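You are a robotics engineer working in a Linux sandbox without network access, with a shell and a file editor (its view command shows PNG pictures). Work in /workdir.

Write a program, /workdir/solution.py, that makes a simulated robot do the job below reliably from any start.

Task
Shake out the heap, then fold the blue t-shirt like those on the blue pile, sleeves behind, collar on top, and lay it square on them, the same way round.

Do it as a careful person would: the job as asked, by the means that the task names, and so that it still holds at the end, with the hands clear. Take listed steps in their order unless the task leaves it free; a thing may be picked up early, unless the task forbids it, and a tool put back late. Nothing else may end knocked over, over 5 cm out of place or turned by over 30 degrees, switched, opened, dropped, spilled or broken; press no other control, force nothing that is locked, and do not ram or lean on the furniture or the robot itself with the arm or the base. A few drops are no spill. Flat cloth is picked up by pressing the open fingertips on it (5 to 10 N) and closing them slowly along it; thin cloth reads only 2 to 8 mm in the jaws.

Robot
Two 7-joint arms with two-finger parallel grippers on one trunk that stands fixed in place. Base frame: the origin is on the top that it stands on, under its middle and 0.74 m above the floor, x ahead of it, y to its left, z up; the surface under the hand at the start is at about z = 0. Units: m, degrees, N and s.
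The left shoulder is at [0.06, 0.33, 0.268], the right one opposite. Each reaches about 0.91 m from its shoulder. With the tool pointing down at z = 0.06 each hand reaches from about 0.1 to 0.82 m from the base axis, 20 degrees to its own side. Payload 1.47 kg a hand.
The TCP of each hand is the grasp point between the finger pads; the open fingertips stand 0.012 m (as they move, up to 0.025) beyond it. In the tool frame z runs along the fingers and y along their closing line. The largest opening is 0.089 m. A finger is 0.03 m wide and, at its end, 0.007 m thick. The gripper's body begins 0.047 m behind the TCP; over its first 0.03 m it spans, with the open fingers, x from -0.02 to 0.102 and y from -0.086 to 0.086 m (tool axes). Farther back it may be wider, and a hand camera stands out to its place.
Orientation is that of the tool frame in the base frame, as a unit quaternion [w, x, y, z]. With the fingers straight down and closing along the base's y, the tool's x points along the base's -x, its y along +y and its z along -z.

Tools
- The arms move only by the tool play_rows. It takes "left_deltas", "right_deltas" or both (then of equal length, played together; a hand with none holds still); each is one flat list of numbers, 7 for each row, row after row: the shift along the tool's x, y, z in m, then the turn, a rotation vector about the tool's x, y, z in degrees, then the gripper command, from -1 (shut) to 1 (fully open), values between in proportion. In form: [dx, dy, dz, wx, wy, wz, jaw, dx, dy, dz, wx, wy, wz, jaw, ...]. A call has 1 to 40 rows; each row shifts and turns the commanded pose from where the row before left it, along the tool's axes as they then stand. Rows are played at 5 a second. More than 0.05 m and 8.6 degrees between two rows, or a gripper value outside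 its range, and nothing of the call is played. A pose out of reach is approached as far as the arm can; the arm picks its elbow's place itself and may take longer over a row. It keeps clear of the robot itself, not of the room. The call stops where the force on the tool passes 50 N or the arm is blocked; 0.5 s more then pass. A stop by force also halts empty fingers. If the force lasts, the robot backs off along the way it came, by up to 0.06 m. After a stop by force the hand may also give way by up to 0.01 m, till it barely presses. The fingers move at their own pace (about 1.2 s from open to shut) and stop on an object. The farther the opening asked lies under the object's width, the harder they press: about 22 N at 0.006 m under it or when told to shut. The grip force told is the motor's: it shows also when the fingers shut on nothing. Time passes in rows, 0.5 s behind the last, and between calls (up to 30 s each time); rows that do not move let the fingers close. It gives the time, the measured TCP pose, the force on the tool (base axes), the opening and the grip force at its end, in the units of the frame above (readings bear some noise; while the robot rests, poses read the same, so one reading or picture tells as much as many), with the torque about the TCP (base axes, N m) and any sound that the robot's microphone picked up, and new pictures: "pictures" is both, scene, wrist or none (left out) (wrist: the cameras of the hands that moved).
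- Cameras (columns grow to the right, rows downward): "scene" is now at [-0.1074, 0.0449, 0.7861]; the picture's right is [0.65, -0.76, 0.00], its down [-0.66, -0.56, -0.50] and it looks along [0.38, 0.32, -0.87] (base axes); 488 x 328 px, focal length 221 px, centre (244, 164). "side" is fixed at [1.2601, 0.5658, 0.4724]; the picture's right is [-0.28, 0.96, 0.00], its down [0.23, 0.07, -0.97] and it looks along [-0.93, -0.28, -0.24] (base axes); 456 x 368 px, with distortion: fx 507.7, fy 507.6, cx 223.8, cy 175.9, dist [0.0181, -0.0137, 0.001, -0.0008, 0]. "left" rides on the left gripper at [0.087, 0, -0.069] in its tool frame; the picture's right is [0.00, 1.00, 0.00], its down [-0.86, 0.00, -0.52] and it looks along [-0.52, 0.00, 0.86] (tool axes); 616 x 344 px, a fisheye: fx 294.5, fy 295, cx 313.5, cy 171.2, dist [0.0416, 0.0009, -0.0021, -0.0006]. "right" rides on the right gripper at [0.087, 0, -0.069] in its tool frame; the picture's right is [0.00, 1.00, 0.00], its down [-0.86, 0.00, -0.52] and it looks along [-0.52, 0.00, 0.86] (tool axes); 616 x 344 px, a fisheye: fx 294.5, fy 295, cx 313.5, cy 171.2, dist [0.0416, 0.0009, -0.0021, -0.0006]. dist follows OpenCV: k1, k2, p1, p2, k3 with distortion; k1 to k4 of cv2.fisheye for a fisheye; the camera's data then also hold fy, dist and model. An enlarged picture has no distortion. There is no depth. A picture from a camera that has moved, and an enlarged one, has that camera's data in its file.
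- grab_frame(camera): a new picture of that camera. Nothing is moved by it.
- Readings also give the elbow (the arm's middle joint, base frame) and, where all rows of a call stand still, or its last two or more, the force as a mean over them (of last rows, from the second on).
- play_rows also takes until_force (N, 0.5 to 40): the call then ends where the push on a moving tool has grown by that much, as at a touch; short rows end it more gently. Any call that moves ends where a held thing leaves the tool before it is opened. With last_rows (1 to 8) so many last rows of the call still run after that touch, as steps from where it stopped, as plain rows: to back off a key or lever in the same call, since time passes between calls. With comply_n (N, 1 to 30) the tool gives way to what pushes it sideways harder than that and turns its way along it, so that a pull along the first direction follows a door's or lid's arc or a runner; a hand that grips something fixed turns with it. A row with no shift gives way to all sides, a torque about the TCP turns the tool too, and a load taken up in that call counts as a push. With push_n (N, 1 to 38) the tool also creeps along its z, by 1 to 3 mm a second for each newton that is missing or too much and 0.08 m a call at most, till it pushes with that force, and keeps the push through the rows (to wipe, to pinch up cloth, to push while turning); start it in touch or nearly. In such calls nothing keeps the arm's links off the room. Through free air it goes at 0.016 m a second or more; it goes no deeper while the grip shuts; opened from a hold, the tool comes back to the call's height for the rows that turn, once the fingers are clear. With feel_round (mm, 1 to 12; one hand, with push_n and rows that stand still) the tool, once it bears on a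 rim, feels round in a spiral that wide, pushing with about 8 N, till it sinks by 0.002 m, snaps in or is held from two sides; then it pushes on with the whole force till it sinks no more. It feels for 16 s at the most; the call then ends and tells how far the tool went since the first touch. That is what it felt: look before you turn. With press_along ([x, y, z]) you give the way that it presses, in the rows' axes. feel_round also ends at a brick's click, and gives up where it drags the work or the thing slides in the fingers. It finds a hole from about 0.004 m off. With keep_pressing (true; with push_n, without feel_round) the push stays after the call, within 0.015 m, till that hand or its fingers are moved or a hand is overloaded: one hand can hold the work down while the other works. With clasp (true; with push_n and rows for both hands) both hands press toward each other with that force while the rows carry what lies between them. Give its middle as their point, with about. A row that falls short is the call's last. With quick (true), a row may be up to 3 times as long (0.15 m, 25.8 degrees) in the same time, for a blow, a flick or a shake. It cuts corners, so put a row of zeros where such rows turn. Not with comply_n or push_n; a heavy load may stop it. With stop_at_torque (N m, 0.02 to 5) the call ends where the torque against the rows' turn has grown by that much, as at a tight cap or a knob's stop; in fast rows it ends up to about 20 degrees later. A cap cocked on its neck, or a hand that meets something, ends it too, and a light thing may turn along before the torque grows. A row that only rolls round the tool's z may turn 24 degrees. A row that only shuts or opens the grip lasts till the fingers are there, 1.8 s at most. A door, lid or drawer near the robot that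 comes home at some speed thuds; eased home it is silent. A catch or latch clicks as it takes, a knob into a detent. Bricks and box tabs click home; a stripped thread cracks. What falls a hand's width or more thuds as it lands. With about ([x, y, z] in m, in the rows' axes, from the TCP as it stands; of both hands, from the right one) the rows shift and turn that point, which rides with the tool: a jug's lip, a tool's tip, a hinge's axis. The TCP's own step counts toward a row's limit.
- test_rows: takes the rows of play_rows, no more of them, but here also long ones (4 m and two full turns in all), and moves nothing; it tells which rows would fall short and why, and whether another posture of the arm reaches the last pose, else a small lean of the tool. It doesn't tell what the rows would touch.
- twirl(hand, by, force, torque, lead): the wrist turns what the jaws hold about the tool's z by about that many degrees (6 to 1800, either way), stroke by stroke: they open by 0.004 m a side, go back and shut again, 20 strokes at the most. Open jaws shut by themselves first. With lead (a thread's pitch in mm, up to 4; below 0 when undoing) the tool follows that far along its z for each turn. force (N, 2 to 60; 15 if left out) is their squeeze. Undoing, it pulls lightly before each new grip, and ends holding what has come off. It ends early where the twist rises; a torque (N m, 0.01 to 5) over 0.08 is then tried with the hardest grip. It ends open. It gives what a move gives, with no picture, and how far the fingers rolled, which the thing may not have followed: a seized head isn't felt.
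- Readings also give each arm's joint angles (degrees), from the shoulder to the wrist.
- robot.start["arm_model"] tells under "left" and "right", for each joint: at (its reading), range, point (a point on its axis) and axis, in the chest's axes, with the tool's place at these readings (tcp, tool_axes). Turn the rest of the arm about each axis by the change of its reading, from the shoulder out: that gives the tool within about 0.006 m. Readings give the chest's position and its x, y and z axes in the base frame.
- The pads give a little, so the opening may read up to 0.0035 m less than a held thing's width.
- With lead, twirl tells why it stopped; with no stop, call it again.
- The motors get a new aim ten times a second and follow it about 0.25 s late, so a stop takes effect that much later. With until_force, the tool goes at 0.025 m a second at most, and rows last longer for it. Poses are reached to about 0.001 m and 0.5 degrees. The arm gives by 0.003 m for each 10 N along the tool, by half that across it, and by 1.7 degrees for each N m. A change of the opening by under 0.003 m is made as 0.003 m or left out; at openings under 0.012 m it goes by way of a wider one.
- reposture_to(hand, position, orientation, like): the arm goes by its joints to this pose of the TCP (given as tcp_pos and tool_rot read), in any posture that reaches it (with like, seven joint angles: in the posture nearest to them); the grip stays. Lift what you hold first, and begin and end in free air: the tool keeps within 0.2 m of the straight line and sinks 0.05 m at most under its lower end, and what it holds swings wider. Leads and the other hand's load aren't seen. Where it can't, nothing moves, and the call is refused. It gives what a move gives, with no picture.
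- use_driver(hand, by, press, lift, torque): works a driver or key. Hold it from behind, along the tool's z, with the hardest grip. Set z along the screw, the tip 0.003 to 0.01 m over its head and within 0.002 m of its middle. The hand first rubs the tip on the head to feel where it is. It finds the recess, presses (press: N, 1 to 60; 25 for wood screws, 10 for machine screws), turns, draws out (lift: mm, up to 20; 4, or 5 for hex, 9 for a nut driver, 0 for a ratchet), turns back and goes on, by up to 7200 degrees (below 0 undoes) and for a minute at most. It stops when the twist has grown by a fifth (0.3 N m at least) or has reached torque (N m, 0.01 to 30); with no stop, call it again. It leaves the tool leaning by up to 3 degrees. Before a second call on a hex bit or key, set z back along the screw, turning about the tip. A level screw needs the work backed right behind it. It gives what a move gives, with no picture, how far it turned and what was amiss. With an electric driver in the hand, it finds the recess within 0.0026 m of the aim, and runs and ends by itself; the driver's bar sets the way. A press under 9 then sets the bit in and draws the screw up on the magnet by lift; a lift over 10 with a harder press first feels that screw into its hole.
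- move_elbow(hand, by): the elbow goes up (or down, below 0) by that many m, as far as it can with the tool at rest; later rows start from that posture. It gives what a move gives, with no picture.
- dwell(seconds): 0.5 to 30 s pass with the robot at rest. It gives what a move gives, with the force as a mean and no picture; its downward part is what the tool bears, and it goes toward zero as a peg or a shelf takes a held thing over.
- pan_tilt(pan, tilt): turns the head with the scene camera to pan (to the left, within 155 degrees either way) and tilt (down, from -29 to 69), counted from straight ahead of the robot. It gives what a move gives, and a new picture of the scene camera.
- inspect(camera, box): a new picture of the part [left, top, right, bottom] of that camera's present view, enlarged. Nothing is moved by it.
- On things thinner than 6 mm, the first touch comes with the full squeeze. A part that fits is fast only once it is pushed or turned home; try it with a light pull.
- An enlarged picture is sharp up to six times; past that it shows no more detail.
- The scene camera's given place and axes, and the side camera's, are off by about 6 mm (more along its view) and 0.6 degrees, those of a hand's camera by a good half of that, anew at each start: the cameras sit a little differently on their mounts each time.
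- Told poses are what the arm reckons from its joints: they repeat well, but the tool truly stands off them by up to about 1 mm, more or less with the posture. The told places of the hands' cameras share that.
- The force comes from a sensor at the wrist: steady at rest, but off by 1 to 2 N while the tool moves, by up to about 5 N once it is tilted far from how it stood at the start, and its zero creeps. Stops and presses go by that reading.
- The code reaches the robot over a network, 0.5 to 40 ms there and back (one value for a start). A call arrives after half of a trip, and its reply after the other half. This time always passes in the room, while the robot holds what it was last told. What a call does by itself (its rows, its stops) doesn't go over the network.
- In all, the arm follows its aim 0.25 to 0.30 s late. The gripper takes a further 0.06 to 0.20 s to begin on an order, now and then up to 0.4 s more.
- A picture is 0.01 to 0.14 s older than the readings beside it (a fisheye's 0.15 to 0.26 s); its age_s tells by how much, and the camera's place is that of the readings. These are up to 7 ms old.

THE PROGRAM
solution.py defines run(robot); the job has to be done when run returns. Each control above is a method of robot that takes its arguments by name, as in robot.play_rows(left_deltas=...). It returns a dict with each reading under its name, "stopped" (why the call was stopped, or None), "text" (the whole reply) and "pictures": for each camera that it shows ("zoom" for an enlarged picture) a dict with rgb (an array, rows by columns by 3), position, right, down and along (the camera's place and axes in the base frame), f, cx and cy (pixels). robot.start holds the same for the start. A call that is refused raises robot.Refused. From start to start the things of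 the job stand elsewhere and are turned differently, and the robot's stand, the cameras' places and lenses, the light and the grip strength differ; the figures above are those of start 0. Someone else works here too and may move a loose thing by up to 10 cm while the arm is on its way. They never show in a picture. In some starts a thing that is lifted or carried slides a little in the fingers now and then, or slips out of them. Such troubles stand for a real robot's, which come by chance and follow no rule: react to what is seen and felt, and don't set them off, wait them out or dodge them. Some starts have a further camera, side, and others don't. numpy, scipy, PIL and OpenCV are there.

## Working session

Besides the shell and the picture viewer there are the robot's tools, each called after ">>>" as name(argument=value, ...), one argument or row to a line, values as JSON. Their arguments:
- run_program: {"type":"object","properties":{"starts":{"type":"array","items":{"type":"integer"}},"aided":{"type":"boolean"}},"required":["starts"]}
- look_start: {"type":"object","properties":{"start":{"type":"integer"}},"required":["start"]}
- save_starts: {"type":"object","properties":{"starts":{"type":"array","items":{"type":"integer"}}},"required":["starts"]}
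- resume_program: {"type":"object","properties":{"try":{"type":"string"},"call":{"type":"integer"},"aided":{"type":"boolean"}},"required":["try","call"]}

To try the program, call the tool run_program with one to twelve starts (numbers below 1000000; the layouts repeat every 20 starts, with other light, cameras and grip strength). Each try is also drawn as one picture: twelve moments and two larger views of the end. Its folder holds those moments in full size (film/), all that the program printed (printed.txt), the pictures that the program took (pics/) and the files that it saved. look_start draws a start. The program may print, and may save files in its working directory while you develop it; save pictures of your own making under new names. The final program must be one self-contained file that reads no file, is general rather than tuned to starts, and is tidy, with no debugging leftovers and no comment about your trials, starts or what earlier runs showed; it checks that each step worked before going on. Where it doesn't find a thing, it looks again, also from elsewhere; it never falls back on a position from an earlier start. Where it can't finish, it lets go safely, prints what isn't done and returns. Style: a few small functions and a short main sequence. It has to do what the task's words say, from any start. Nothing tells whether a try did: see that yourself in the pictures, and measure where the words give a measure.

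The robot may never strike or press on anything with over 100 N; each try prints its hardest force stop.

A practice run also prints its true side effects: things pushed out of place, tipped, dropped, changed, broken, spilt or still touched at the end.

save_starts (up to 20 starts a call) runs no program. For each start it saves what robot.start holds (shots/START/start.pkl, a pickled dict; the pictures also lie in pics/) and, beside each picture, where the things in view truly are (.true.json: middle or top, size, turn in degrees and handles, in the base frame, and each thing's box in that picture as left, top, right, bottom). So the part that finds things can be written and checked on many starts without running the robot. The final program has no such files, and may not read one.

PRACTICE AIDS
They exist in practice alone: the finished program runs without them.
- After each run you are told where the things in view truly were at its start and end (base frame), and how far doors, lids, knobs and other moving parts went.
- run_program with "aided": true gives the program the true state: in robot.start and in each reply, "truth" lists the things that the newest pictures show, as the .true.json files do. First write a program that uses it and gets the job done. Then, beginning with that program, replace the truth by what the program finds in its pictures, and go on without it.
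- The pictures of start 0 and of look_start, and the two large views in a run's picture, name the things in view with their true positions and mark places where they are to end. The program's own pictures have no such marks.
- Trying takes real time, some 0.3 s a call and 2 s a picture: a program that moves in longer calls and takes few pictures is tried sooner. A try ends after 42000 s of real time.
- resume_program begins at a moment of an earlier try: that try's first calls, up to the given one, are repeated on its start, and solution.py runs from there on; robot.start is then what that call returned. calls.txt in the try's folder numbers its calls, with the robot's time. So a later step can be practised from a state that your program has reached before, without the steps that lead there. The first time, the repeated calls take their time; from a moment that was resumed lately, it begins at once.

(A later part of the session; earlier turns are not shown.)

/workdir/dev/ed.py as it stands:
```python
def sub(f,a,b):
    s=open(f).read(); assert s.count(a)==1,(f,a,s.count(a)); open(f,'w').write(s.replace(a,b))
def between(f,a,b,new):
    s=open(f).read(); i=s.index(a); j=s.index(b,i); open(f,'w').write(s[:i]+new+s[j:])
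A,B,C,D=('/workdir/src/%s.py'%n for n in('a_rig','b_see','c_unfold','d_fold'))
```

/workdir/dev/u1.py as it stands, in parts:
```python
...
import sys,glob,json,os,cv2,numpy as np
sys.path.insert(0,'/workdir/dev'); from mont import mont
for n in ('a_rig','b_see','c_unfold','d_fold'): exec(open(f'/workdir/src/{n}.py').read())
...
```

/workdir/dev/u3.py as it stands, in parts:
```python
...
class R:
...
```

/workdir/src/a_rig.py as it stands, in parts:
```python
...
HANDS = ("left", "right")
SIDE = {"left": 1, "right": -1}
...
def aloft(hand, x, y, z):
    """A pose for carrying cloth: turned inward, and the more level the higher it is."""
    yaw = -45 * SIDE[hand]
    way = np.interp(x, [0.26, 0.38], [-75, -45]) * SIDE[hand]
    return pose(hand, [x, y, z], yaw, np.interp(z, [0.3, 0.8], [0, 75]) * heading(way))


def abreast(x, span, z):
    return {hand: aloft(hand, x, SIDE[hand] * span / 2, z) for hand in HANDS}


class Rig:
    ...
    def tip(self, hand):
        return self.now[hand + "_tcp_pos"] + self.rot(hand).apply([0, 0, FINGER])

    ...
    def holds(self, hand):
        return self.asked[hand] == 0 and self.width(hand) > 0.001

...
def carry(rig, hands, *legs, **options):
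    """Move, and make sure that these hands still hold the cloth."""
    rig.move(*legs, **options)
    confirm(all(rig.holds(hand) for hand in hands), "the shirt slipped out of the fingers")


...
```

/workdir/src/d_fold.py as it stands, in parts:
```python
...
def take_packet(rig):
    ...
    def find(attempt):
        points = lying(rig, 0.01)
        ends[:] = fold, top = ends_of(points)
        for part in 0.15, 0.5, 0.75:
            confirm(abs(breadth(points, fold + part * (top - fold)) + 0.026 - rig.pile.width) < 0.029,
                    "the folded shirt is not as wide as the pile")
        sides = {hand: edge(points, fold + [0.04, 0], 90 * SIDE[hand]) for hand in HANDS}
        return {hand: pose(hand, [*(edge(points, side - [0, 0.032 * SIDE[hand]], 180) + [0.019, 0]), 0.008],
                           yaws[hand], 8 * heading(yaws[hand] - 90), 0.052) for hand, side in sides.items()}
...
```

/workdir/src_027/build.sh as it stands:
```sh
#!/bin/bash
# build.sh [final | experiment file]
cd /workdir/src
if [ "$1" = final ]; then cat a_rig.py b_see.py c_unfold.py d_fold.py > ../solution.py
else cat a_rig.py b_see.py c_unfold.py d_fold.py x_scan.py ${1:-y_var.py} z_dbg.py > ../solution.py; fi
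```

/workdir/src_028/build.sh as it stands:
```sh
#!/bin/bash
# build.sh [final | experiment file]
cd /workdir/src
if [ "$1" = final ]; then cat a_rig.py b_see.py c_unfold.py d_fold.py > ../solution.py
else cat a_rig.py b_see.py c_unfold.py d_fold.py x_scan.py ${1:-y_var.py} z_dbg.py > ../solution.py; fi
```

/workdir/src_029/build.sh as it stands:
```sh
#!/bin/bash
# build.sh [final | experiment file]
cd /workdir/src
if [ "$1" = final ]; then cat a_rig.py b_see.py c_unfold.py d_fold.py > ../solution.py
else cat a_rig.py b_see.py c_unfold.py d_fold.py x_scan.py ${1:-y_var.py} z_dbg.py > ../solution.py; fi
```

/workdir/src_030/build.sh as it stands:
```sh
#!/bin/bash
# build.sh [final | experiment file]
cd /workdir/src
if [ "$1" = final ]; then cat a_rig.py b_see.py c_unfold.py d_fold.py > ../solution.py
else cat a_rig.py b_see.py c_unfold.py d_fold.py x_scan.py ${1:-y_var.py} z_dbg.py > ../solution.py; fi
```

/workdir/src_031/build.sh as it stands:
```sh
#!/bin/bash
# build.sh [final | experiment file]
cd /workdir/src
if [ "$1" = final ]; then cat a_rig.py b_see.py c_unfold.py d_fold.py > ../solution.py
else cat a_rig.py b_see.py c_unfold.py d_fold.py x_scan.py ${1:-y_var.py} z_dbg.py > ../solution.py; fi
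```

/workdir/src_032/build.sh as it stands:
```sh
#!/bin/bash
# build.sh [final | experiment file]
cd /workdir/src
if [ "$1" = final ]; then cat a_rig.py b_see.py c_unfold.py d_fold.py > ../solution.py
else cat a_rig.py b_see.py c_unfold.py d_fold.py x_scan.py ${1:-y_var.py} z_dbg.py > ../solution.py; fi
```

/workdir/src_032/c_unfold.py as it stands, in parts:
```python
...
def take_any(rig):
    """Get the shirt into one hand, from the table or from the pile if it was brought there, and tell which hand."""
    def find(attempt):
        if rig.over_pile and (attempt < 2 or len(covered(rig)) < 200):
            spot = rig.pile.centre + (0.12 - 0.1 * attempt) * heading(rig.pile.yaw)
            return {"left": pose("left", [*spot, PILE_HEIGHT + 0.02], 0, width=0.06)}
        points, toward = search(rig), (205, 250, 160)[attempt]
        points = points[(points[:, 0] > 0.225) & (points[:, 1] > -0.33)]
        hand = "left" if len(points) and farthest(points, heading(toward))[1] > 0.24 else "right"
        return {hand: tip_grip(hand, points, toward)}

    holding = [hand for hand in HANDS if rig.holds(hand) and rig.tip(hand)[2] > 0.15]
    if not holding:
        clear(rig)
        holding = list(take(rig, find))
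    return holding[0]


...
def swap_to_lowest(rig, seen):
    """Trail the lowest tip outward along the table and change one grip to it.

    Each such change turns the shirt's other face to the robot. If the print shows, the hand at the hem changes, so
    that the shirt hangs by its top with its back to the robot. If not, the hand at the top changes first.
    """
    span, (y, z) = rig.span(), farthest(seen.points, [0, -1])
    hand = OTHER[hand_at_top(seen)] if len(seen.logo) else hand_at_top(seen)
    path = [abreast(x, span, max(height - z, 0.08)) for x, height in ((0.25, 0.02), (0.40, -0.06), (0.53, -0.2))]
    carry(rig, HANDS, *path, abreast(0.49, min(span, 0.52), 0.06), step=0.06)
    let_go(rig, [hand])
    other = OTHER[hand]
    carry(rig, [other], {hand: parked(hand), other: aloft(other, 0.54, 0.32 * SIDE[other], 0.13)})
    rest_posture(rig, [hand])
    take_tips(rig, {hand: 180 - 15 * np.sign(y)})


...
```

```bash
cd /workdir; cat > /tmp/e1.py <<'EOF'
import sys; sys.path.insert(0,'/workdir/dev')
from ed import *
sub(C,'''    holding = [hand for hand in HANDS if rig.holds(hand) and rig.tip(hand)[2] > 0.15]
''','''    holding = [hand for hand in HANDS if rig.holds(hand) and (rig.tip(hand)[2] > 0.1 or rig.tip(hand)[1] * SIDE[hand] > 0.15)]
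''')
sub(C,'''    """Get the shirt into one hand, from the table or from the pile if it was brought there, and tell which hand."""
''','''    """Tell which hand holds the shirt and is free to lift it; if none, take it from the table or back off the pile."""
''')
sub(C,'''    path = [abreast(x, span, max(height - z, 0.08)) for x, height in ((0.25, 0.02), (0.40, -0.06), (0.53, -0.2))]
    carry(rig, HANDS, *path, abreast(0.49, min(span, 0.52), 0.06), step=0.06)
''','''    far = rig.table_edge - 0.095
    path = [abreast(x, span, max(height - z, 0.08)) for x, height in ((0.25, 0.02), (far - 0.12, -0.06), (far, -0.2))]
    carry(rig, HANDS, *path, abreast(far - 0.04, min(span, 0.52), 0.06), step=0.06)
''')
sub(C,'aloft(other, 0.54, 0.32 * SIDE[other], 0.13)','aloft(other, far + 0.005, 0.32 * SIDE[other], 0.13)')
sub(D,'''+ 0.026 - rig.pile.width) < 0.029,''','''+ 0.031 - rig.pile.width) < 0.035,''')
EOF
python /tmp/e1.py; diff -r src src_032; grep -n "table_edge" src/*.py | head -20; cat runs/032_start506/printed.txt; tail -30 runs/032_start506/calls.txt | cut -c1-200
```

```text
diff -r src/c_unfold.py src_032/c_unfold.py
32c32
<     """Tell which hand holds the shirt and is free to lift it; if none, take it from the table or back off the pile."""
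---
>     """Get the shirt into one hand, from the table or from the pile if it was brought there, and tell which hand."""
42c42
<     holding = [hand for hand in HANDS if rig.holds(hand) and (rig.tip(hand)[2] > 0.1 or rig.tip(hand)[1] * SIDE[hand] > 0.15)]
---
>     holding = [hand for hand in HANDS if rig.holds(hand) and rig.tip(hand)[2] > 0.15]
134,136c134,135
<     far = rig.table_edge - 0.095
<     path = [abreast(x, span, max(height - z, 0.08)) for x, height in ((0.25, 0.02), (far - 0.12, -0.06), (far, -0.2))]
<     carry(rig, HANDS, *path, abreast(far - 0.04, min(span, 0.52), 0.06), step=0.06)
---
>     path = [abreast(x, span, max(height - z, 0.08)) for x, height in ((0.25, 0.02), (0.40, -0.06), (0.53, -0.2))]
>     carry(rig, HANDS, *path, abreast(0.49, min(span, 0.52), 0.06), step=0.06)
139c138
<     carry(rig, [other], {hand: parked(hand), other: aloft(other, far + 0.005, 0.32 * SIDE[other], 0.13)})
---
>     carry(rig, [other], {hand: parked(hand), other: aloft(other, 0.54, 0.32 * SIDE[other], 0.13)})
diff -r src/d_fold.py src_032/d_fold.py
112c112
<             confirm(abs(breadth(points, fold + part * (top - fold)) + 0.031 - rig.pile.width) < 0.035,
---
>             confirm(abs(breadth(points, fold + part * (top - fold)) + 0.026 - rig.pile.width) < 0.029,
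src/a_rig.py:94:        self.table_box = self.table_edge = self.pile = None
src/b_see.py:131:    on_pile = (behind[..., :2] > rig.pile.points.min(0) - 0.03).all(-1) & (behind[..., 0] < rig.table_edge)
src/b_see.py:224:    rig.table_edge = far_edge(rig.picture(box=rig.table_box))
src/c_unfold.py:106:    beyond = rig.table_edge + 0.07
src/c_unfold.py:134:    far = rig.table_edge - 0.095
src/c_unfold.py:154:          excess=lambda points: points[:, 0].max() + 0.015 - rig.table_edge)
src/d_fold.py:37:                   excess=lambda points: shoulders(points)[:, 0].max() + 0.026 - rig.table_edge)
Not done yet: the hands would come too near each other.
Not done yet: the blue t-shirt is not seen on the table.
Not done yet: the blue t-shirt is not seen on the table.
Not done yet: the blue t-shirt is not seen on the table.
Not done yet: the blue t-shirt is not seen on the table.
Not done yet: the blue t-shirt is not seen on the table.
Not done yet: the blue t-shirt is not seen on the table.
Not done yet: the blue t-shirt is not seen on the table.
Not done yet: the blue t-shirt is not seen on the table.
Not done yet: the blue t-shirt is not seen on the table.
Not done yet: the blue t-shirt is not seen on the table.
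Not done yet: the blue t-shirt is not seen on the table.
The blue t-shirt does not lie neatly folded on the blue pile.
58 109.0 s grab_frame
59 111.2 s play_rows
60 111.2 s inspect
61 114.0 s play_rows
62 114.1 s grab_frame
63 116.3 s play_rows
64 116.3 s inspect
65 119.1 s play_rows
66 119.2 s grab_frame
67 121.5 s play_rows
68 121.5 s inspect
69 124.3 s play_rows
70 124.3 s grab_frame
71 125.7 s play_rows
72 125.8 s inspect
73 127.8 s play_rows
74 127.8 s grab_frame
75 129.2 s play_rows
76 129.2 s inspect
77 131.3 s play_rows
78 131.3 s grab_frame
79 132.7 s play_rows
80 132.7 s inspect
81 134.7 s play_rows
82 134.8 s grab_frame
83 137.0 s play_rows
84 137.0 s inspect
85 139.8 s play_rows
86 139.8 s grab_frame
87 141.2 s play_rows
```

```bash
cd /workdir; sed -n 1,40p dev/u3.py; python - <<'EOF'
import sys; sys.path.insert(0,'dev'); sys.argv=['x']
from u3 import *
for run in sorted(glob.glob('runs/03[12]_*')):
    r=R(run); print(run, r.table_edge, round(r.pile.width,3), round(r.pile.length,3))
EOF
```

```text
"""clean runs: the spread pictures with the decisions' numbers"""
from u1 import *
class R:
    def __init__(s,run):
        s.pile=stack_in(load(sorted(glob.glob(run+'/pics/*left.png'))[1]),PILE_HEIGHT); s.table_edge=0.6
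        z=sorted(glob.glob(run+'/pics/*zoom.png')); view=load(sorted(glob.glob(run+'/pics/*scene.png'))[1]); s.pic=load(z[0]); s.camera_error=np.zeros(6)
        calibrate(s,view); s.pic=load(z[1]); s.table_edge=far_edge(s.picture()); s.table_box=None
    def move(s,g,*a): s.g=g
    def tip(s,h): return s.g[h].tip
    def rot(s,h): return s.g[h].rot
    def picture(s,camera=None,box=None): return corrected(s.pic,s.camera_error)
def hem_numbers(seen):
    left, right = lower_corners(seen); width = np.linalg.norm(left - right)
    along, up = ((seen.points - right) @ axes(bearing(left - right))).T
    inside = (abs(up - 0.1) < 0.1) & (abs(along - width / 2) < width / 2); cells = 0.2 * width / 0.004 ** 2
    return width,((up < 0.2).sum() + cells - 2 * inside.sum())/cells
if __name__=='__main__':
    ims=[]
    for run in sys.argv[1:]:
        r=R(run); print(run,r.camera_error.round(3),r.table_edge); r.g=abreast(0.42,0.4,0.76)
        for f in sorted(glob.glob(run+'/pics/*scene.png'))[2:]:
            r.pic=load(f)
            try: seen=hanging(r,HANDS)
            except Miss: continue
            P=seen.points; top=P[abs(P[:,1]+0.25)<0.01,0]
            if len(top)==0 or np.ptp(top)<0.27: continue
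            L=seen.logo
            print(os.path.basename(f)[:3],'depth %.3f hem w %.3f misfit %.2f %s'%(depth_of(seen),*hem_numbers(seen),hem_below(seen)),'logo n',len(L),*(['%.3f %.3f slant %.1f'%(*np.median(L,0),slant(L)),'OPEN' if hangs_open(seen,0.41) else ''] if len(L) else []),'w@.25 %.3f'%np.ptp(top))
            im=sample(r.picture(),np.insert(WALL,0,0.42,axis=-1)).transpose(1,0,2)[::-1,::-1,::-1].copy(); im=np.clip(im*1.5,0,255).astype(np.uint8)
            cv2.putText(im,run[-3:]+'/'+os.path.basename(f)[:3],(3,16),0,0.6,(0,255,255),1); ims.append(im)
    mont(ims,'/workdir/v/m.png',9,210)
runs/031_start500 0.598 0.28 0.35
runs/031_start501 0.597 0.281 0.351
runs/031_start502 0.596 0.288 0.36
runs/031_start503 0.598 0.284 0.357
runs/031_start504 0.597 0.275 0.344
runs/031_start505 0.6 0.28 0.35
runs/032_start506 0.599 0.28 0.35
runs/032_start507 0.602 0.275 0.346
runs/032_start508 0.6 0.28 0.35
runs/032_start509 0.595 0.28 0.349
runs/032_start510 0.601 0.281 0.354
runs/032_start511 0.6 0.28 0.349
runs/032_start512 0.598 0.276 0.346
runs/032_start513 0.596 0.285 0.356
runs/032_start514 0.6 0.281 0.35
runs/032_start515 0.599 0.281 0.35
```

```bash
cd /workdir; bash src/build.sh; SP=0.68 TOP=42/s011 timeout 500 python dev/t16.py "[0.36,0.52,2]" 2>&1 | tail -40 | cut -c1-220; awk 'length>130 {print FILENAME": "FNR": "length}' src/[a-d]_*.py
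```

```text
spread t=60.3 w=0.005,0.005 ->None span=0.321
swap_to_lowest t=71.5 w=0.005,0.005 ->None span=0.407 y=-0.008 z=-0.638 hand=left far=0.507 other=right
swap_to_lowest t=71.5 w=0.005,0.005 ->None
spread t=83.9 w=0.005,0.005 ->None span=0.359
trail t=90.7 w=0.005,0.005 ->None span=0.623 depth=0.448 heights=[0.296,0.261] rest=(0.240,0.050) beyond=0.672 _=0
swap_to_corners t=97.2 w=0.005,0.005 ->None left=[0.168,-0.466] right=[-0.252,-0.434] tilt=0.018 depth=0.448
spread t=103.4 w=0.005,0.005 ->None span=0.433
trail t=111.7 w=0.005,0.005 ->None span=0.392 depth=0.710 heights=0.427 rest=(0.220,0.300) beyond=0.672 _=1
halve t=119.8 w=0.045000002,0.045000002 ->None depth=0.710 more=0.012 fold=[0.22,-0.001] span=0.412 yaw=0.000
ends_of t=119.8 w=0.045000002,0.045000002 ->([0.236,-0.015],[0.601,-0.047]) inside=[0.274,-0.028] fold=[0.236,-0.015]
fold_sides t=149.6 w=0.039999981999999996,0.039999981999999996 ->None fold=[0.236,-0.015] top=[0.601,-0.047] middle=[0.418,-0.031] half=0.140 excess=0.009
ends_of t=151.6 w=0.089,0.039999981999999996 ->([0.226,-0.012],[0.589,-0.047]) inside=[0.266,-0.019] fold=[0.226,-0.012]
breadth t=151.6 w=0.089,0.039999981999999996 ->0.272 through=[0.28,-0.017]
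breadth t=151.6 w=0.089,0.039999981999999996 ->0.278 through=[0.408,-0.03]
breadth t=151.6 w=0.089,0.039999981999999996 ->0.268 through=[0.498,-0.038]
GRIPS 0.005 0.005
GRIPS 0.005 0.005
firm_up t=171.0 w=0.005,0.005 ->None _=1 thin=(left,right)
take_packet t=171.0 w=0.005,0.005 ->([0.226,-0.012],[0.589,-0.047]) ends=([0.226,-0.012],[0.589,-0.047]) yaws=(82,120)
GRIPS 0.005 0.005
hangs_folded t=173.9 w=0.005,0.005 ->True length=0.363 top=0.012 bottom=-0.368
GRIPS 0.005 0.005
GRIPS 0.005 0.005
lay_on_pile t=188.3 w=0.0350000065,0.0350000065 ->None fold=[0.226,-0.012] top=[0.589,-0.047] skew=-2.159 frame=[[1.0,0.019],[-0.019,1.0]] length=0.363 offsets=(0.102,-0.102)
wants_stroke t=197.4 w=0.089,0.0350000065 ->True side=1 beyond=-0.005
wants_stroke t=197.4 w=0.089,0.0350000065 ->True side=-1 beyond=-0.015
wants_stroke t=205.8 w=0.089,0.0350000065 ->True side=1 beyond=-0.005
wants_stroke t=205.8 w=0.089,0.0350000065 ->True side=-1 beyond=-0.015
wants_stroke t=214.2 w=0.089,0.0350000065 ->True side=1 beyond=-0.005
wants_stroke t=214.2 w=0.089,0.0350000065 ->True side=-1 beyond=-0.015
wants_stroke t=222.6 w=0.089,0.0350000065 ->True side=1 beyond=-0.005
wants_stroke t=222.6 w=0.089,0.0350000065 ->True side=-1 beyond=-0.015
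  slow stroke 212 rows 45.400
TOP _
untidiness t=279.5 w=0.089,0.0350000065 ->1.019 fold=-0.004 left=-0.003 right=-0.006 sticking_out=0.015 ahead=0.003 aside=0.002 turn=0.419
CHECK 1.019
untidiness t=279.5 w=0.089,0.0350000065 ->None
ABORT _ 279.500
wall 21.134
```

View /workdir/runs/032_start506/film.png

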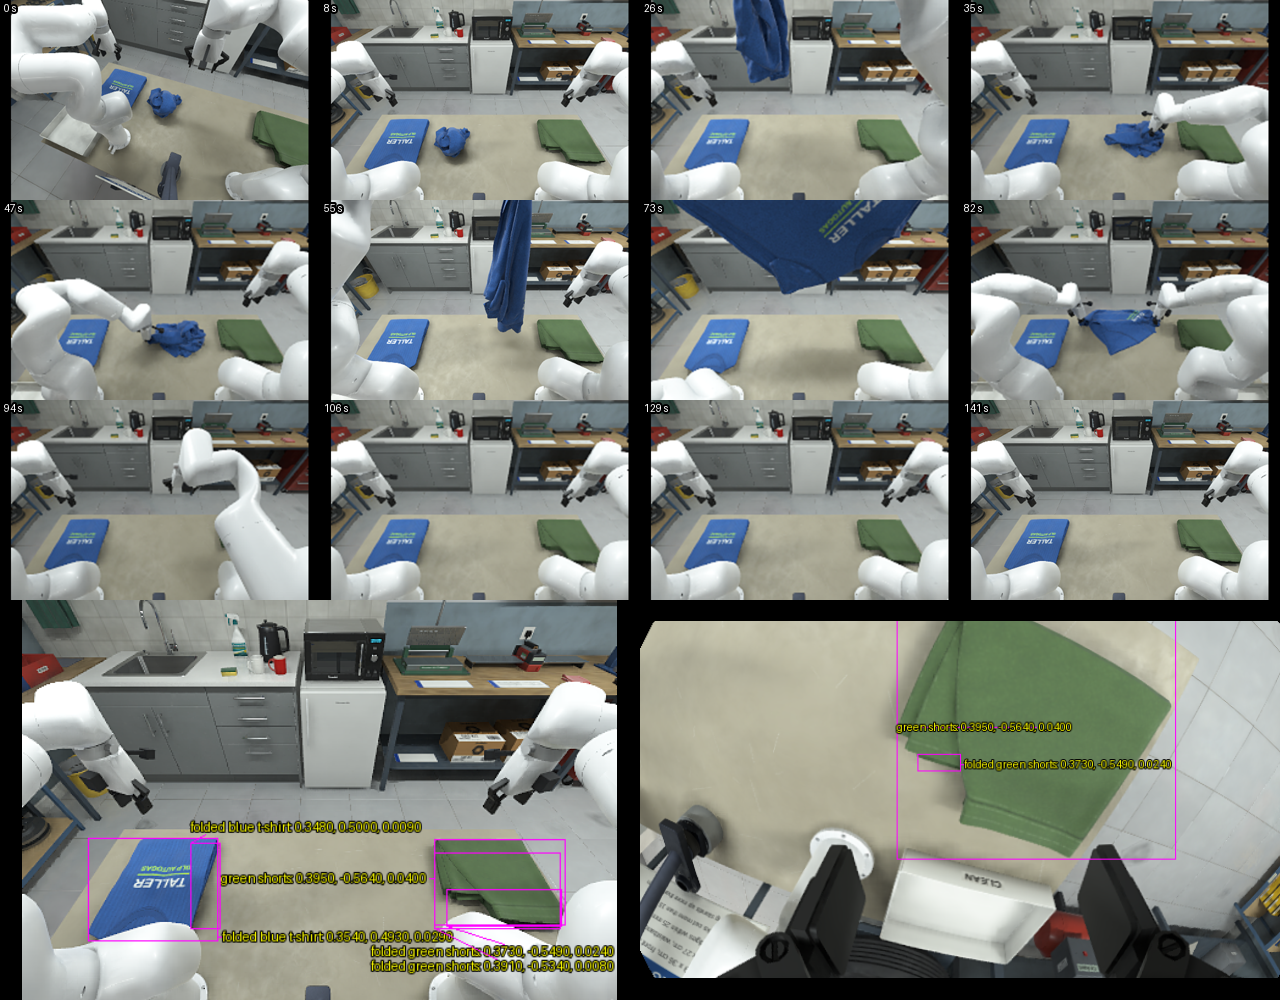

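```bash
cd /workdir; bash src/build.sh final; python -m pyflakes solution.py 2>/dev/null; python -c "import solution; print(solution.run)"; rm -rf src_033; cp -r src src_033; grep -n "print(\|open(\|pickle\|imwrite" solution.py
```

```text
<function run at 0x7f014a63d4e0>
691:def hangs_open(seen, span):
723:        if hangs_open(seen, rig.span()):
976:            print(f"Not done yet: {miss}.")
982:        print(f"The hands are not clear: {miss}.")
983:    print("The blue t-shirt does not lie neatly folded on the blue pile.")
```

>>> run_program(
  starts=[506,516,517,518,519,520,521,522,523,524,525],
)

```text
start 506: the program ran to its end; ended at 1031 s after 474 calls; force stops 0; side effects: none; picture: runs/033_start506/film.png
truly, at the start (base frame, m): blue t-shirt middle [0.358, 0.177, 0.054], its own corners (two of the hem, then the upper outer ends) [[0.44, 0.138, 0.002], [0.415, 0.156, 0.002], [0.446, 0.225, 0.026], [0.435, 0.218, 0.001]], the middle of its top edge [0.328, 0.187, 0.087], 10% lying open; folded blue t-shirt middle [0.354, 0.493, 0.029], turned 91.0 degrees; folded blue t-shirt middle [0.348, 0.5, 0.009], turned 89.0 degrees
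truly, at the end (base frame, m): blue t-shirt middle [0.378, 0.493, 0.051], its own corners (two of the hem, then the upper outer ends) [[0.242, 0.403, 0.041], [0.247, 0.577, 0.053], [0.351, 0.527, 0.04], [0.344, 0.459, 0.047]], the middle of its top edge [0.182, 0.498, 0.041], 30% lying open; folded blue t-shirt middle [0.354, 0.493, 0.029], turned 91.0 degrees; green shorts middle [0.395, -0.564, 0.04], its own corners (two of the hem, then the upper outer ends) [[0.338, -0.381, 0.031], [0.323, -0.398, 0.042], [0.243, -0.512, 0.034], [0.243, -0.501, 0.043]], the middle of its top edge [0.235, -0.692, 0.049], 33% lying open; folded blue t-shirt middle [0.348, 0.5, 0.009], turned 89.0 degrees; folded green shorts middle [0.373, -0.549, 0.024], turned 91.0 degrees; folded green shorts middle [0.391, -0.534, 0.008], turned 89.0 degrees
Not done yet: the folded shirt is not as wide as the pile.
Not done yet: the shirt is twisted.
Not done yet: the folded shirt is not as wide as the pile.

start 516: the program ran to its end; ended at 306 s after 138 calls; force stops 0; side effects: none; picture: runs/033_start516/film.png
truly, at the start (base frame, m): blue t-shirt middle [0.358, 0.177, 0.054], its own corners (two of the hem, then the upper outer ends) [[0.44, 0.138, 0.002], [0.415, 0.156, 0.002], [0.446, 0.225, 0.026], [0.435, 0.218, 0.001]], the middle of its top edge [0.328, 0.187, 0.087], 10% lying open; folded blue t-shirt middle [0.373, 0.493, 0.029], turned 87.0 degrees; folded blue t-shirt middle [0.368, 0.505, 0.009], turned 85.0 degrees
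truly, at the end (base frame, m): blue t-shirt middle [0.383, 0.497, 0.05], its own corners (two of the hem, then the upper outer ends) [[0.229, 0.443, 0.041], [0.27, 0.576, 0.041], [0.357, 0.53, 0.04], [0.318, 0.405, 0.04]], the middle of its top edge [0.196, 0.52, 0.041], 29% lying open; folded blue t-shirt middle [0.373, 0.493, 0.029], turned 87.0 degrees; green shorts middle [0.395, -0.564, 0.04], its own corners (two of the hem, then the upper outer ends) [[0.338, -0.381, 0.031], [0.323, -0.398, 0.042], [0.243, -0.512, 0.033], [0.243, -0.501, 0.043]], the middle of its top edge [0.235, -0.692, 0.049], 33% lying open; folded green shorts middle [0.373, -0.549, 0.024], turned 91.0 degrees; folded blue t-shirt middle [0.368, 0.505, 0.009], turned 85.0 degrees; folded green shorts middle [0.391, -0.534, 0.008], turned 89.0 degrees

start 517: the program ran to its end; ended at 602 s after 260 calls; force stops 0; side effects: none; picture: runs/033_start517/film.png
truly, at the start (base frame, m): blue t-shirt middle [0.358, 0.177, 0.054], its own corners (two of the hem, then the upper outer ends) [[0.44, 0.138, 0.002], [0.415, 0.156, 0.002], [0.446, 0.225, 0.026], [0.435, 0.218, 0.001]], the middle of its top edge [0.328, 0.187, 0.087], 10% lying open; folded blue t-shirt middle [0.365, 0.498, 0.029], turned 91.0 degrees; folded blue t-shirt middle [0.358, 0.505, 0.009], turned 89.0 degrees
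truly, at the end (base frame, m): blue t-shirt middle [0.388, 0.498, 0.05], its own corners (two of the hem, then the upper outer ends) [[0.243, 0.434, 0.041], [0.278, 0.575, 0.049], [0.37, 0.58, 0.04], [0.322, 0.466, 0.046]], the middle of its top edge [0.197, 0.511, 0.041], 30% lying open; folded blue t-shirt middle [0.365, 0.498, 0.029], turned 91.0 degrees; green shorts middle [0.395, -0.564, 0.04], its own corners (two of the hem, then the upper outer ends) [[0.338, -0.381, 0.031], [0.323, -0.398, 0.042], [0.243, -0.512, 0.033], [0.243, -0.501, 0.043]], the middle of its top edge [0.235, -0.692, 0.049], 33% lying open; folded blue t-shirt middle [0.358, 0.505, 0.009], turned 89.0 degrees; folded green shorts middle [0.373, -0.549, 0.024], turned 91.0 degrees; folded green shorts middle [0.391, -0.534, 0.008], turned 89.0 degrees
Not done yet: the shirt does not lie like those on the pile.

start 518: the program ran to its end; ended at 1099 s after 512 calls; force stops 0; side effects: none; picture: runs/033_start518/film.png
truly, at the start (base frame, m): blue t-shirt middle [0.358, 0.177, 0.054], its own corners (two of the hem, then the upper outer ends) [[0.44, 0.138, 0.002], [0.415, 0.156, 0.002], [0.446, 0.225, 0.026], [0.435, 0.218, 0.001]], the middle of its top edge [0.328, 0.187, 0.087], 10% lying open; folded blue t-shirt middle [0.373, 0.537, 0.029], turned 90.0 degrees; folded blue t-shirt middle [0.367, 0.546, 0.009], turned 87.0 degrees
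truly, at the end (base frame, m): blue t-shirt middle [0.394, 0.54, 0.051], its own corners (two of the hem, then the upper outer ends) [[0.264, 0.527, 0.041], [0.269, 0.607, 0.047], [0.377, 0.605, 0.04], [0.338, 0.452, 0.04]], the middle of its top edge [0.199, 0.539, 0.041], 29% lying open; green shorts middle [0.395, -0.564, 0.04], its own corners (two of the hem, then the upper outer ends) [[0.338, -0.381, 0.031], [0.323, -0.398, 0.042], [0.243, -0.512, 0.033], [0.243, -0.501, 0.043]], the middle of its top edge [0.235, -0.692, 0.049], 33% lying open; folded blue t-shirt middle [0.373, 0.537, 0.029], turned 90.0 degrees; folded green shorts middle [0.373, -0.549, 0.024], turned 91.0 degrees; folded blue t-shirt middle [0.367, 0.546, 0.009], turned 87.0 degrees; folded green shorts middle [0.391, -0.534, 0.008], turned 89.0 degrees
Not done yet: the folded shirt is not as wide as the pile.
Not done yet: the folded shirt is not as wide as the pile.
Not done yet: the shirt does not lie like those on the pile.

start 519: the program ran to its end; ended at 321 s after 142 calls; force stops 0; side effects: none; picture: runs/033_start519/film.png
truly, at the start (base frame, m): blue t-shirt middle [0.358, 0.152, 0.044], its own corners (two of the hem, then the upper outer ends) [[0.452, 0.16, 0.003], [0.348, 0.134, 0.002], [0.439, 0.278, 0.012], [0.427, 0.093, 0.001]], the middle of its top edge [0.249, 0.184, 0.005], 12% lying open; folded blue t-shirt middle [0.378, 0.483, 0.029], turned 93.0 degrees; folded blue t-shirt middle [0.373, 0.488, 0.009], turned 90.0 degrees
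truly, at the end (base frame, m): blue t-shirt middle [0.4, 0.48, 0.05], its own corners (two of the hem, then the upper outer ends) [[0.274, 0.406, 0.041], [0.318, 0.569, 0.041], [0.362, 0.54, 0.04], [0.348, 0.398, 0.04]], the middle of its top edge [0.206, 0.464, 0.041], 30% lying open; folded blue t-shirt middle [0.378, 0.483, 0.029], turned 93.0 degrees; green shorts middle [0.395, -0.564, 0.04], its own corners (two of the hem, then the upper outer ends) [[0.338, -0.381, 0.031], [0.323, -0.398, 0.042], [0.242, -0.512, 0.033], [0.243, -0.501, 0.043]], the middle of its top edge [0.234, -0.692, 0.049], 33% lying open; folded green shorts middle [0.373, -0.549, 0.024], turned 91.0 degrees; folded blue t-shirt middle [0.373, 0.488, 0.009], turned 90.0 degrees; folded green shorts middle [0.391, -0.535, 0.008], turned 89.0 degrees
Not done yet: stopped in row 5 (right hand): the held thing left the tool; the commanded pose is now the measured one.

start 520: the program ran to its end; ended at 308 s after 139 calls; force stops 0; side effects: none; picture: runs/033_start520/film.png
truly, at the start (base frame, m): blue t-shirt middle [0.341, 0.198, 0.044], its own corners (two of the hem, then the upper outer ends) [[0.248, 0.19, 0.004], [0.352, 0.216, 0.002], [0.261, 0.073, 0.012], [0.273, 0.257, 0.001]], the middle of its top edge [0.451, 0.166, 0.005], 12% lying open; folded blue t-shirt middle [0.369, 0.521, 0.029], turned 89.0 degrees; folded blue t-shirt middle [0.364, 0.53, 0.009], turned 87.0 degrees
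truly, at the end (base frame, m): blue t-shirt middle [0.386, 0.522, 0.051], its own corners (two of the hem, then the upper outer ends) [[0.284, 0.494, 0.041], [0.276, 0.596, 0.041], [0.381, 0.589, 0.044], [0.334, 0.456, 0.045]], the middle of its top edge [0.188, 0.534, 0.041], 29% lying open; folded blue t-shirt middle [0.369, 0.521, 0.029], turned 89.0 degrees; green shorts middle [0.395, -0.564, 0.04], its own corners (two of the hem, then the upper outer ends) [[0.338, -0.381, 0.031], [0.323, -0.398, 0.042], [0.243, -0.512, 0.033], [0.243, -0.501, 0.043]], the middle of its top edge [0.235, -0.692, 0.049], 33% lying open; folded green shorts middle [0.373, -0.549, 0.024], turned 91.0 degrees; folded blue t-shirt middle [0.364, 0.53, 0.009], turned 87.0 degrees; folded green shorts middle [0.391, -0.534, 0.008], turned 89.0 degrees

start 521: the program ran to its end; ended at 681 s after 292 calls; force stops 0; side effects: none; picture: runs/033_start521/film.png
truly, at the start (base frame, m): blue t-shirt middle [0.341, 0.198, 0.044], its own corners (two of the hem, then the upper outer ends) [[0.248, 0.19, 0.004], [0.352, 0.216, 0.002], [0.261, 0.073, 0.012], [0.273, 0.257, 0.001]], the middle of its top edge [0.451, 0.166, 0.005], 12% lying open; folded blue t-shirt middle [0.371, 0.526, 0.029], turned 97.0 degrees; folded blue t-shirt middle [0.366, 0.526, 0.009], turned 95.0 degrees
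truly, at the end (base frame, m): blue t-shirt middle [0.398, 0.54, 0.051], its own corners (two of the hem, then the upper outer ends) [[0.276, 0.5, 0.041], [0.269, 0.609, 0.046], [0.37, 0.598, 0.04], [0.34, 0.424, 0.041]], the middle of its top edge [0.209, 0.521, 0.041], 29% lying open; green shorts middle [0.395, -0.564, 0.04], its own corners (two of the hem, then the upper outer ends) [[0.338, -0.381, 0.031], [0.323, -0.398, 0.042], [0.243, -0.512, 0.034], [0.243, -0.501, 0.043]], the middle of its top edge [0.235, -0.692, 0.049], 33% lying open; folded blue t-shirt middle [0.371, 0.526, 0.029], turned 97.0 degrees; folded green shorts middle [0.373, -0.549, 0.024], turned 91.0 degrees; folded blue t-shirt middle [0.366, 0.526, 0.009], turned 95.0 degrees; folded green shorts middle [0.391, -0.534, 0.008], turned 89.0 degrees
Not done yet: the shirt does not lie like those on the pile.
Not done yet: stopped in row 10 (left hand): the arm was blocked (upper arm on something outside); the commanded pose is now the measured one.

start 522: the program ran to its end; ended at 308 s after 135 calls; force stops 0; side effects: none; picture: runs/033_start522/film.png
truly, at the start (base frame, m): blue t-shirt middle [0.358, 0.177, 0.054], its own corners (two of the hem, then the upper outer ends) [[0.44, 0.138, 0.002], [0.415, 0.156, 0.002], [0.446, 0.225, 0.026], [0.435, 0.218, 0.001]], the middle of its top edge [0.328, 0.187, 0.087], 10% lying open; folded blue t-shirt middle [0.353, 0.535, 0.029], turned 89.0 degrees; folded blue t-shirt middle [0.348, 0.545, 0.009], turned 86.0 degrees
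truly, at the end (base frame, m): blue t-shirt middle [0.377, 0.539, 0.052], its own corners (two of the hem, then the upper outer ends) [[0.248, 0.452, 0.051], [0.251, 0.623, 0.041], [0.363, 0.624, 0.04], [0.328, 0.431, 0.044]], the middle of its top edge [0.181, 0.547, 0.041], 30% lying open; green shorts middle [0.395, -0.564, 0.04], its own corners (two of the hem, then the upper outer ends) [[0.338, -0.381, 0.031], [0.323, -0.398, 0.042], [0.243, -0.512, 0.033], [0.243, -0.501, 0.043]], the middle of its top edge [0.235, -0.692, 0.049], 33% lying open; folded blue t-shirt middle [0.353, 0.535, 0.029], turned 89.0 degrees; folded green shorts middle [0.373, -0.549, 0.024], turned 91.0 degrees; folded blue t-shirt middle [0.348, 0.545, 0.009], turned 86.0 degrees; folded green shorts middle [0.391, -0.534, 0.008], turned 89.0 degrees

start 523: the program ran to its end; ended at 1230 s after 592 calls; force stops 0; side effects: none; picture: runs/033_start523/film.png
truly, at the start (base frame, m): blue t-shirt middle [0.358, 0.153, 0.044], its own corners (two of the hem, then the upper outer ends) [[0.452, 0.16, 0.003], [0.348, 0.134, 0.002], [0.439, 0.278, 0.012], [0.427, 0.093, 0.001]], the middle of its top edge [0.249, 0.184, 0.005], 12% lying open; folded blue t-shirt middle [0.351, 0.543, 0.029], turned 92.0 degrees; folded blue t-shirt middle [0.345, 0.549, 0.009], turned 90.0 degrees
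truly, at the end (base frame, m): blue t-shirt middle [0.38, 0.544, 0.051], its own corners (two of the hem, then the upper outer ends) [[0.245, 0.501, 0.041], [0.262, 0.567, 0.041], [0.293, 0.604, 0.054], [0.322, 0.458, 0.041]], the middle of its top edge [0.188, 0.525, 0.041], 28% lying open; green shorts middle [0.395, -0.564, 0.04], its own corners (two of the hem, then the upper outer ends) [[0.338, -0.381, 0.031], [0.323, -0.398, 0.042], [0.243, -0.512, 0.033], [0.243, -0.501, 0.043]], the middle of its top edge [0.235, -0.692, 0.049], 33% lying open; folded blue t-shirt middle [0.351, 0.543, 0.029], turned 92.0 degrees; folded green shorts middle [0.373, -0.549, 0.024], turned 91.0 degrees; folded blue t-shirt middle [0.345, 0.549, 0.009], turned 90.0 degrees; folded green shorts middle [0.391, -0.534, 0.008], turned 89.0 degrees
Not done yet: the shirt is twisted.
Not done yet: the shirt does not lie like those on the pile.
Not done yet: the folded shirt is not as wide as the pile.
Not done yet: the folded shirt is not as wide as the pile.
Not done yet: the folded shirt is not as wide as the pile.

start 524: the program ran to its end; ended at 739 s after 333 calls; force stops 0; side effects: none; picture: runs/033_start524/film.png
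truly, at the start (base frame, m): blue t-shirt middle [0.358, 0.177, 0.054], its own corners (two of the hem, then the upper outer ends) [[0.44, 0.138, 0.002], [0.415, 0.156, 0.002], [0.446, 0.225, 0.026], [0.435, 0.218, 0.001]], the middle of its top edge [0.328, 0.187, 0.087], 10% lying open; folded blue t-shirt middle [0.36, 0.517, 0.029], turned 92.0 degrees; folded blue t-shirt middle [0.354, 0.523, 0.009], turned 90.0 degrees
truly, at the end (base frame, m): blue t-shirt middle [0.386, 0.524, 0.051], its own corners (two of the hem, then the upper outer ends) [[0.248, 0.479, 0.041], [0.286, 0.568, 0.046], [0.346, 0.614, 0.04], [0.338, 0.458, 0.04]], the middle of its top edge [0.192, 0.517, 0.041], 29% lying open; folded blue t-shirt middle [0.36, 0.517, 0.029], turned 92.0 degrees; green shorts middle [0.395, -0.564, 0.04], its own corners (two of the hem, then the upper outer ends) [[0.338, -0.381, 0.031], [0.323, -0.398, 0.042], [0.243, -0.512, 0.034], [0.243, -0.501, 0.043]], the middle of its top edge [0.235, -0.692, 0.049], 33% lying open; folded green shorts middle [0.373, -0.549, 0.024], turned 91.0 degrees; folded blue t-shirt middle [0.354, 0.523, 0.009], turned 90.0 degrees; folded green shorts middle [0.391, -0.534, 0.008], turned 89.0 degrees
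Not done yet: the heap does not shake out.
Not done yet: the shirt is twisted.
Not done yet: the shirt does not lie like those on the pile.

start 525: the program ran to its end; ended at 361 s after 155 calls; force stops 0; side effects: none; picture: runs/033_start525/film.png
truly, at the start (base frame, m): blue t-shirt middle [0.358, 0.152, 0.044], its own corners (two of the hem, then the upper outer ends) [[0.452, 0.16, 0.003], [0.348, 0.134, 0.002], [0.439, 0.278, 0.012], [0.427, 0.093, 0.001]], the middle of its top edge [0.249, 0.184, 0.005], 12% lying open; folded blue t-shirt middle [0.371, 0.505, 0.029], turned 90.0 degrees; folded blue t-shirt middle [0.365, 0.513, 0.009], turned 88.0 degrees
truly, at the end (base frame, m): blue t-shirt middle [0.39, 0.503, 0.05], its own corners (two of the hem, then the upper outer ends) [[0.249, 0.447, 0.041], [0.281, 0.587, 0.051], [0.345, 0.583, 0.04], [0.318, 0.468, 0.046]], the middle of its top edge [0.194, 0.513, 0.041], 30% lying open; folded blue t-shirt middle [0.371, 0.505, 0.029], turned 90.0 degrees; green shorts middle [0.395, -0.564, 0.04], its own corners (two of the hem, then the upper outer ends) [[0.338, -0.381, 0.031], [0.323, -0.398, 0.042], [0.242, -0.512, 0.033], [0.243, -0.501, 0.043]], the middle of its top edge [0.234, -0.692, 0.049], 33% lying open; folded blue t-shirt middle [0.365, 0.513, 0.009], turned 88.0 degrees; folded green shorts middle [0.373, -0.549, 0.024], turned 91.0 degrees; folded green shorts middle [0.391, -0.535, 0.008], turned 89.0 degrees
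```

```bash
cd /workdir; cat dev/u1.py; python dev/u1.py ends runs/033_*
```

```text
"""clean runs: final views (each lay-down's last view) with the true pile box, and the check's numbers.  u1.py last|ends|all runs"""
import sys,glob,json,os,cv2,numpy as np
sys.path.insert(0,'/workdir/dev'); from mont import mont
for n in ('a_rig','b_see','c_unfold','d_fold'): exec(open(f'/workdir/src/{n}.py').read())
def lies_well(s,p): return untidiness(s,p)<1
def load(f):
    p=json.load(open(f[:-4]+'.json')); p={k:(np.array(v) if isinstance(v,list) and k!='dist' else v) for k,v in p.items()}
    p['rgb']=cv2.imread(f)[:,:,::-1].copy(); return p
def true_pile(run):
    s=int(run.rstrip('/').split('start')[1])%20
    T=json.load(open(f'/workdir/shots/{s}/pics/000_scene.true.json'))['things']
    return [t for t in T if t['name']=='folded blue t-shirt' and t['centre'][2]>0.02][0]
def view(f,z,t,label=''):
    pic=load(f); c=np.array(t['centre'][:2]); A=axes(t['yaw']-90); res=0.001
    U,V=np.meshgrid(np.arange(0.25,-0.25,-res),np.arange(0.21,-0.21,-res),indexing='ij')
    P=c+np.stack([U,V],-1)@A.T
    uv=project(pic,np.insert(P,2,z,axis=-1)).astype(np.float32)-0.5
    im=cv2.remap(np.ascontiguousarray(pic['rgb'][:,:,::-1]),uv[...,0],uv[...,1],cv2.INTER_CUBIC)
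    im=np.clip(im.astype(float)*1.3,0,255).astype(np.uint8)
    px=lambda u,v:(int((0.21-v)/res),int((0.25-u)/res))
    cv2.rectangle(im,px(0.186,0.143),px(-0.186,-0.143),(0,255,255),1)
    cv2.putText(im,f.split('start')[1].replace('pics/','')[:7]+' '+label,(3,16),0,0.6,(0,255,255),2)
    return im
def laydowns(run):
    """[(pile picture, [views after the lay-down])]"""
    fs=sorted(f for f in glob.glob(run+'/pics/*.png') if '/000_' not in f); out=[]; groups=[]
    for i,f in enumerate(fs):
        if f.endswith('left.png'):
            if groups and groups[-1][-1][0]==i-1: groups[-1].append((i,f))
            else: groups.append([(i,f)])
    for a,b in zip(groups,groups[1:]):
        if len(b)>1 and fs[b[0][0]-1].endswith('scene.png'): out.append((a[-1][1],[f for _,f in b]))
    return out
def numbers(stack,pile):
    sides=overhangs(stack,pile); f,l,r=(np.percentile(s,90) for s in sides)
    st=[max(s)-np.median(s) for s in sides]; off=[offset(stack,pile,a,0)-[0.004,0] for a in(0,-0.1)]
    return 'fold %3.0f L %3.0f R %3.0f stick %s creases %3d off %s %s turn %4.1f'%(1000*f,1000*l,1000*r,(1000*np.array(st)).round().astype(int),len(stack.creases),*[(1000*o).round().astype(int) for o in off],(stack.way-pile.way+180)%360-180)
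if __name__=='__main__':
    ims=[]
    for r in sys.argv[2:]:
        t=true_pile(r); L=laydowns(r)
        for k,(pf,vs) in enumerate(L):
            pile=stack_in(load(pf),PILE_HEIGHT)
            for f in vs:
                s=stack_in(load(f),STACK_HEIGHT); ok=s is not None and lies_well(s,pile)
                if f==vs[-1] or sys.argv[1]=='all': print(f[5:-9].replace('_start','/').replace('pics/',''),'%.2f'%untidiness(s,pile) if s else None,numbers(s,pile) if s else None)
                if sys.argv[1]=='all' or f==vs[-1] and (sys.argv[1]=='ends' or k==len(L)-1): ims.append(view(f,0.05,t,'%.2f'%untidiness(s,pile) if s else ''))
    mont(ims,'/workdir/v/m.png',min(len(ims),4),420)
033/506/515 0.71 fold   6 L   5 R  12 stick [4 3 3] creases   0 off [-7  5] [-7  6] turn -0.6
033/516/169 0.67 fold  -2 L   8 R   6 stick [6 3 8] creases   9 off [-7 13] [-7 17] turn -2.2
033/517/156 1.01 fold  16 L  -4 R  -1 stick [9 1 2] creases   0 off [-4 -2] [-3 11] turn -7.6
033/517/298 0.78 fold   8 L   4 R  16 stick [9 5 6] creases   0 off [-10   0] [-9  8] turn -4.7
033/518/436 1.23 fold  -3 L  -8 R  28 stick [4 7 9] creases   0 off [-19 -10] [-19 -12] turn  1.6
033/518/558 0.69 fold   0 L  -2 R  -5 stick [2 6 3] creases   0 off [-15 -11] [-15  -7] turn -2.4
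033/519/173 0.55 fold   4 L   3 R  11 stick [7 4 7] creases   0 off [ -3 -11] [ -3 -14] turn  1.7
033/520/169 0.70 fold   5 L   0 R  -3 stick [5 7 2] creases   0 off [-14  -8] [-14   1] turn -5.3
033/521/155 0.93 fold  15 L   7 R   4 stick [ 4  8 14] creases   0 off [2 8] [2 8] turn  0.1
033/521/332 0.81 fold   8 L  16 R  -5 stick [12  7  2] creases  97 off [ 0 -3] [1 5] turn -4.7
033/522/163 0.63 fold   5 L  11 R   5 stick [9 8 3] creases   3 off [0 3] [0 6] turn -1.7
033/523/200 1.24 fold  10 L   1 R  11 stick [ 2  5 19] creases   0 off [12  1] [12 -2] turn  1.6
033/523/634 0.59 fold  11 L  -9 R  -2 stick [3 4 6] creases   0 off [-2 -8] [ -2 -15] turn  4.0
033/524/236 0.83 fold   8 L  18 R   2 stick [ 4  7 11] creases   0 off [-5  5] [-5  3] turn  0.9
033/524/374 0.35 fold   3 L  -2 R  -4 stick [5 3 2] creases  29 off [-8 -1] [-8  1] turn -1.2
033/525/189 0.75 fold   8 L  -2 R  16 stick [ 3  8 11] creases   0 off [-14  -8] [-14  -5] turn -2.0
```

```bash
cd /workdir; python dev/u1.py last runs/033_* >/dev/null; cp v/m.png v/m1.png
```

```text
(no output)
```

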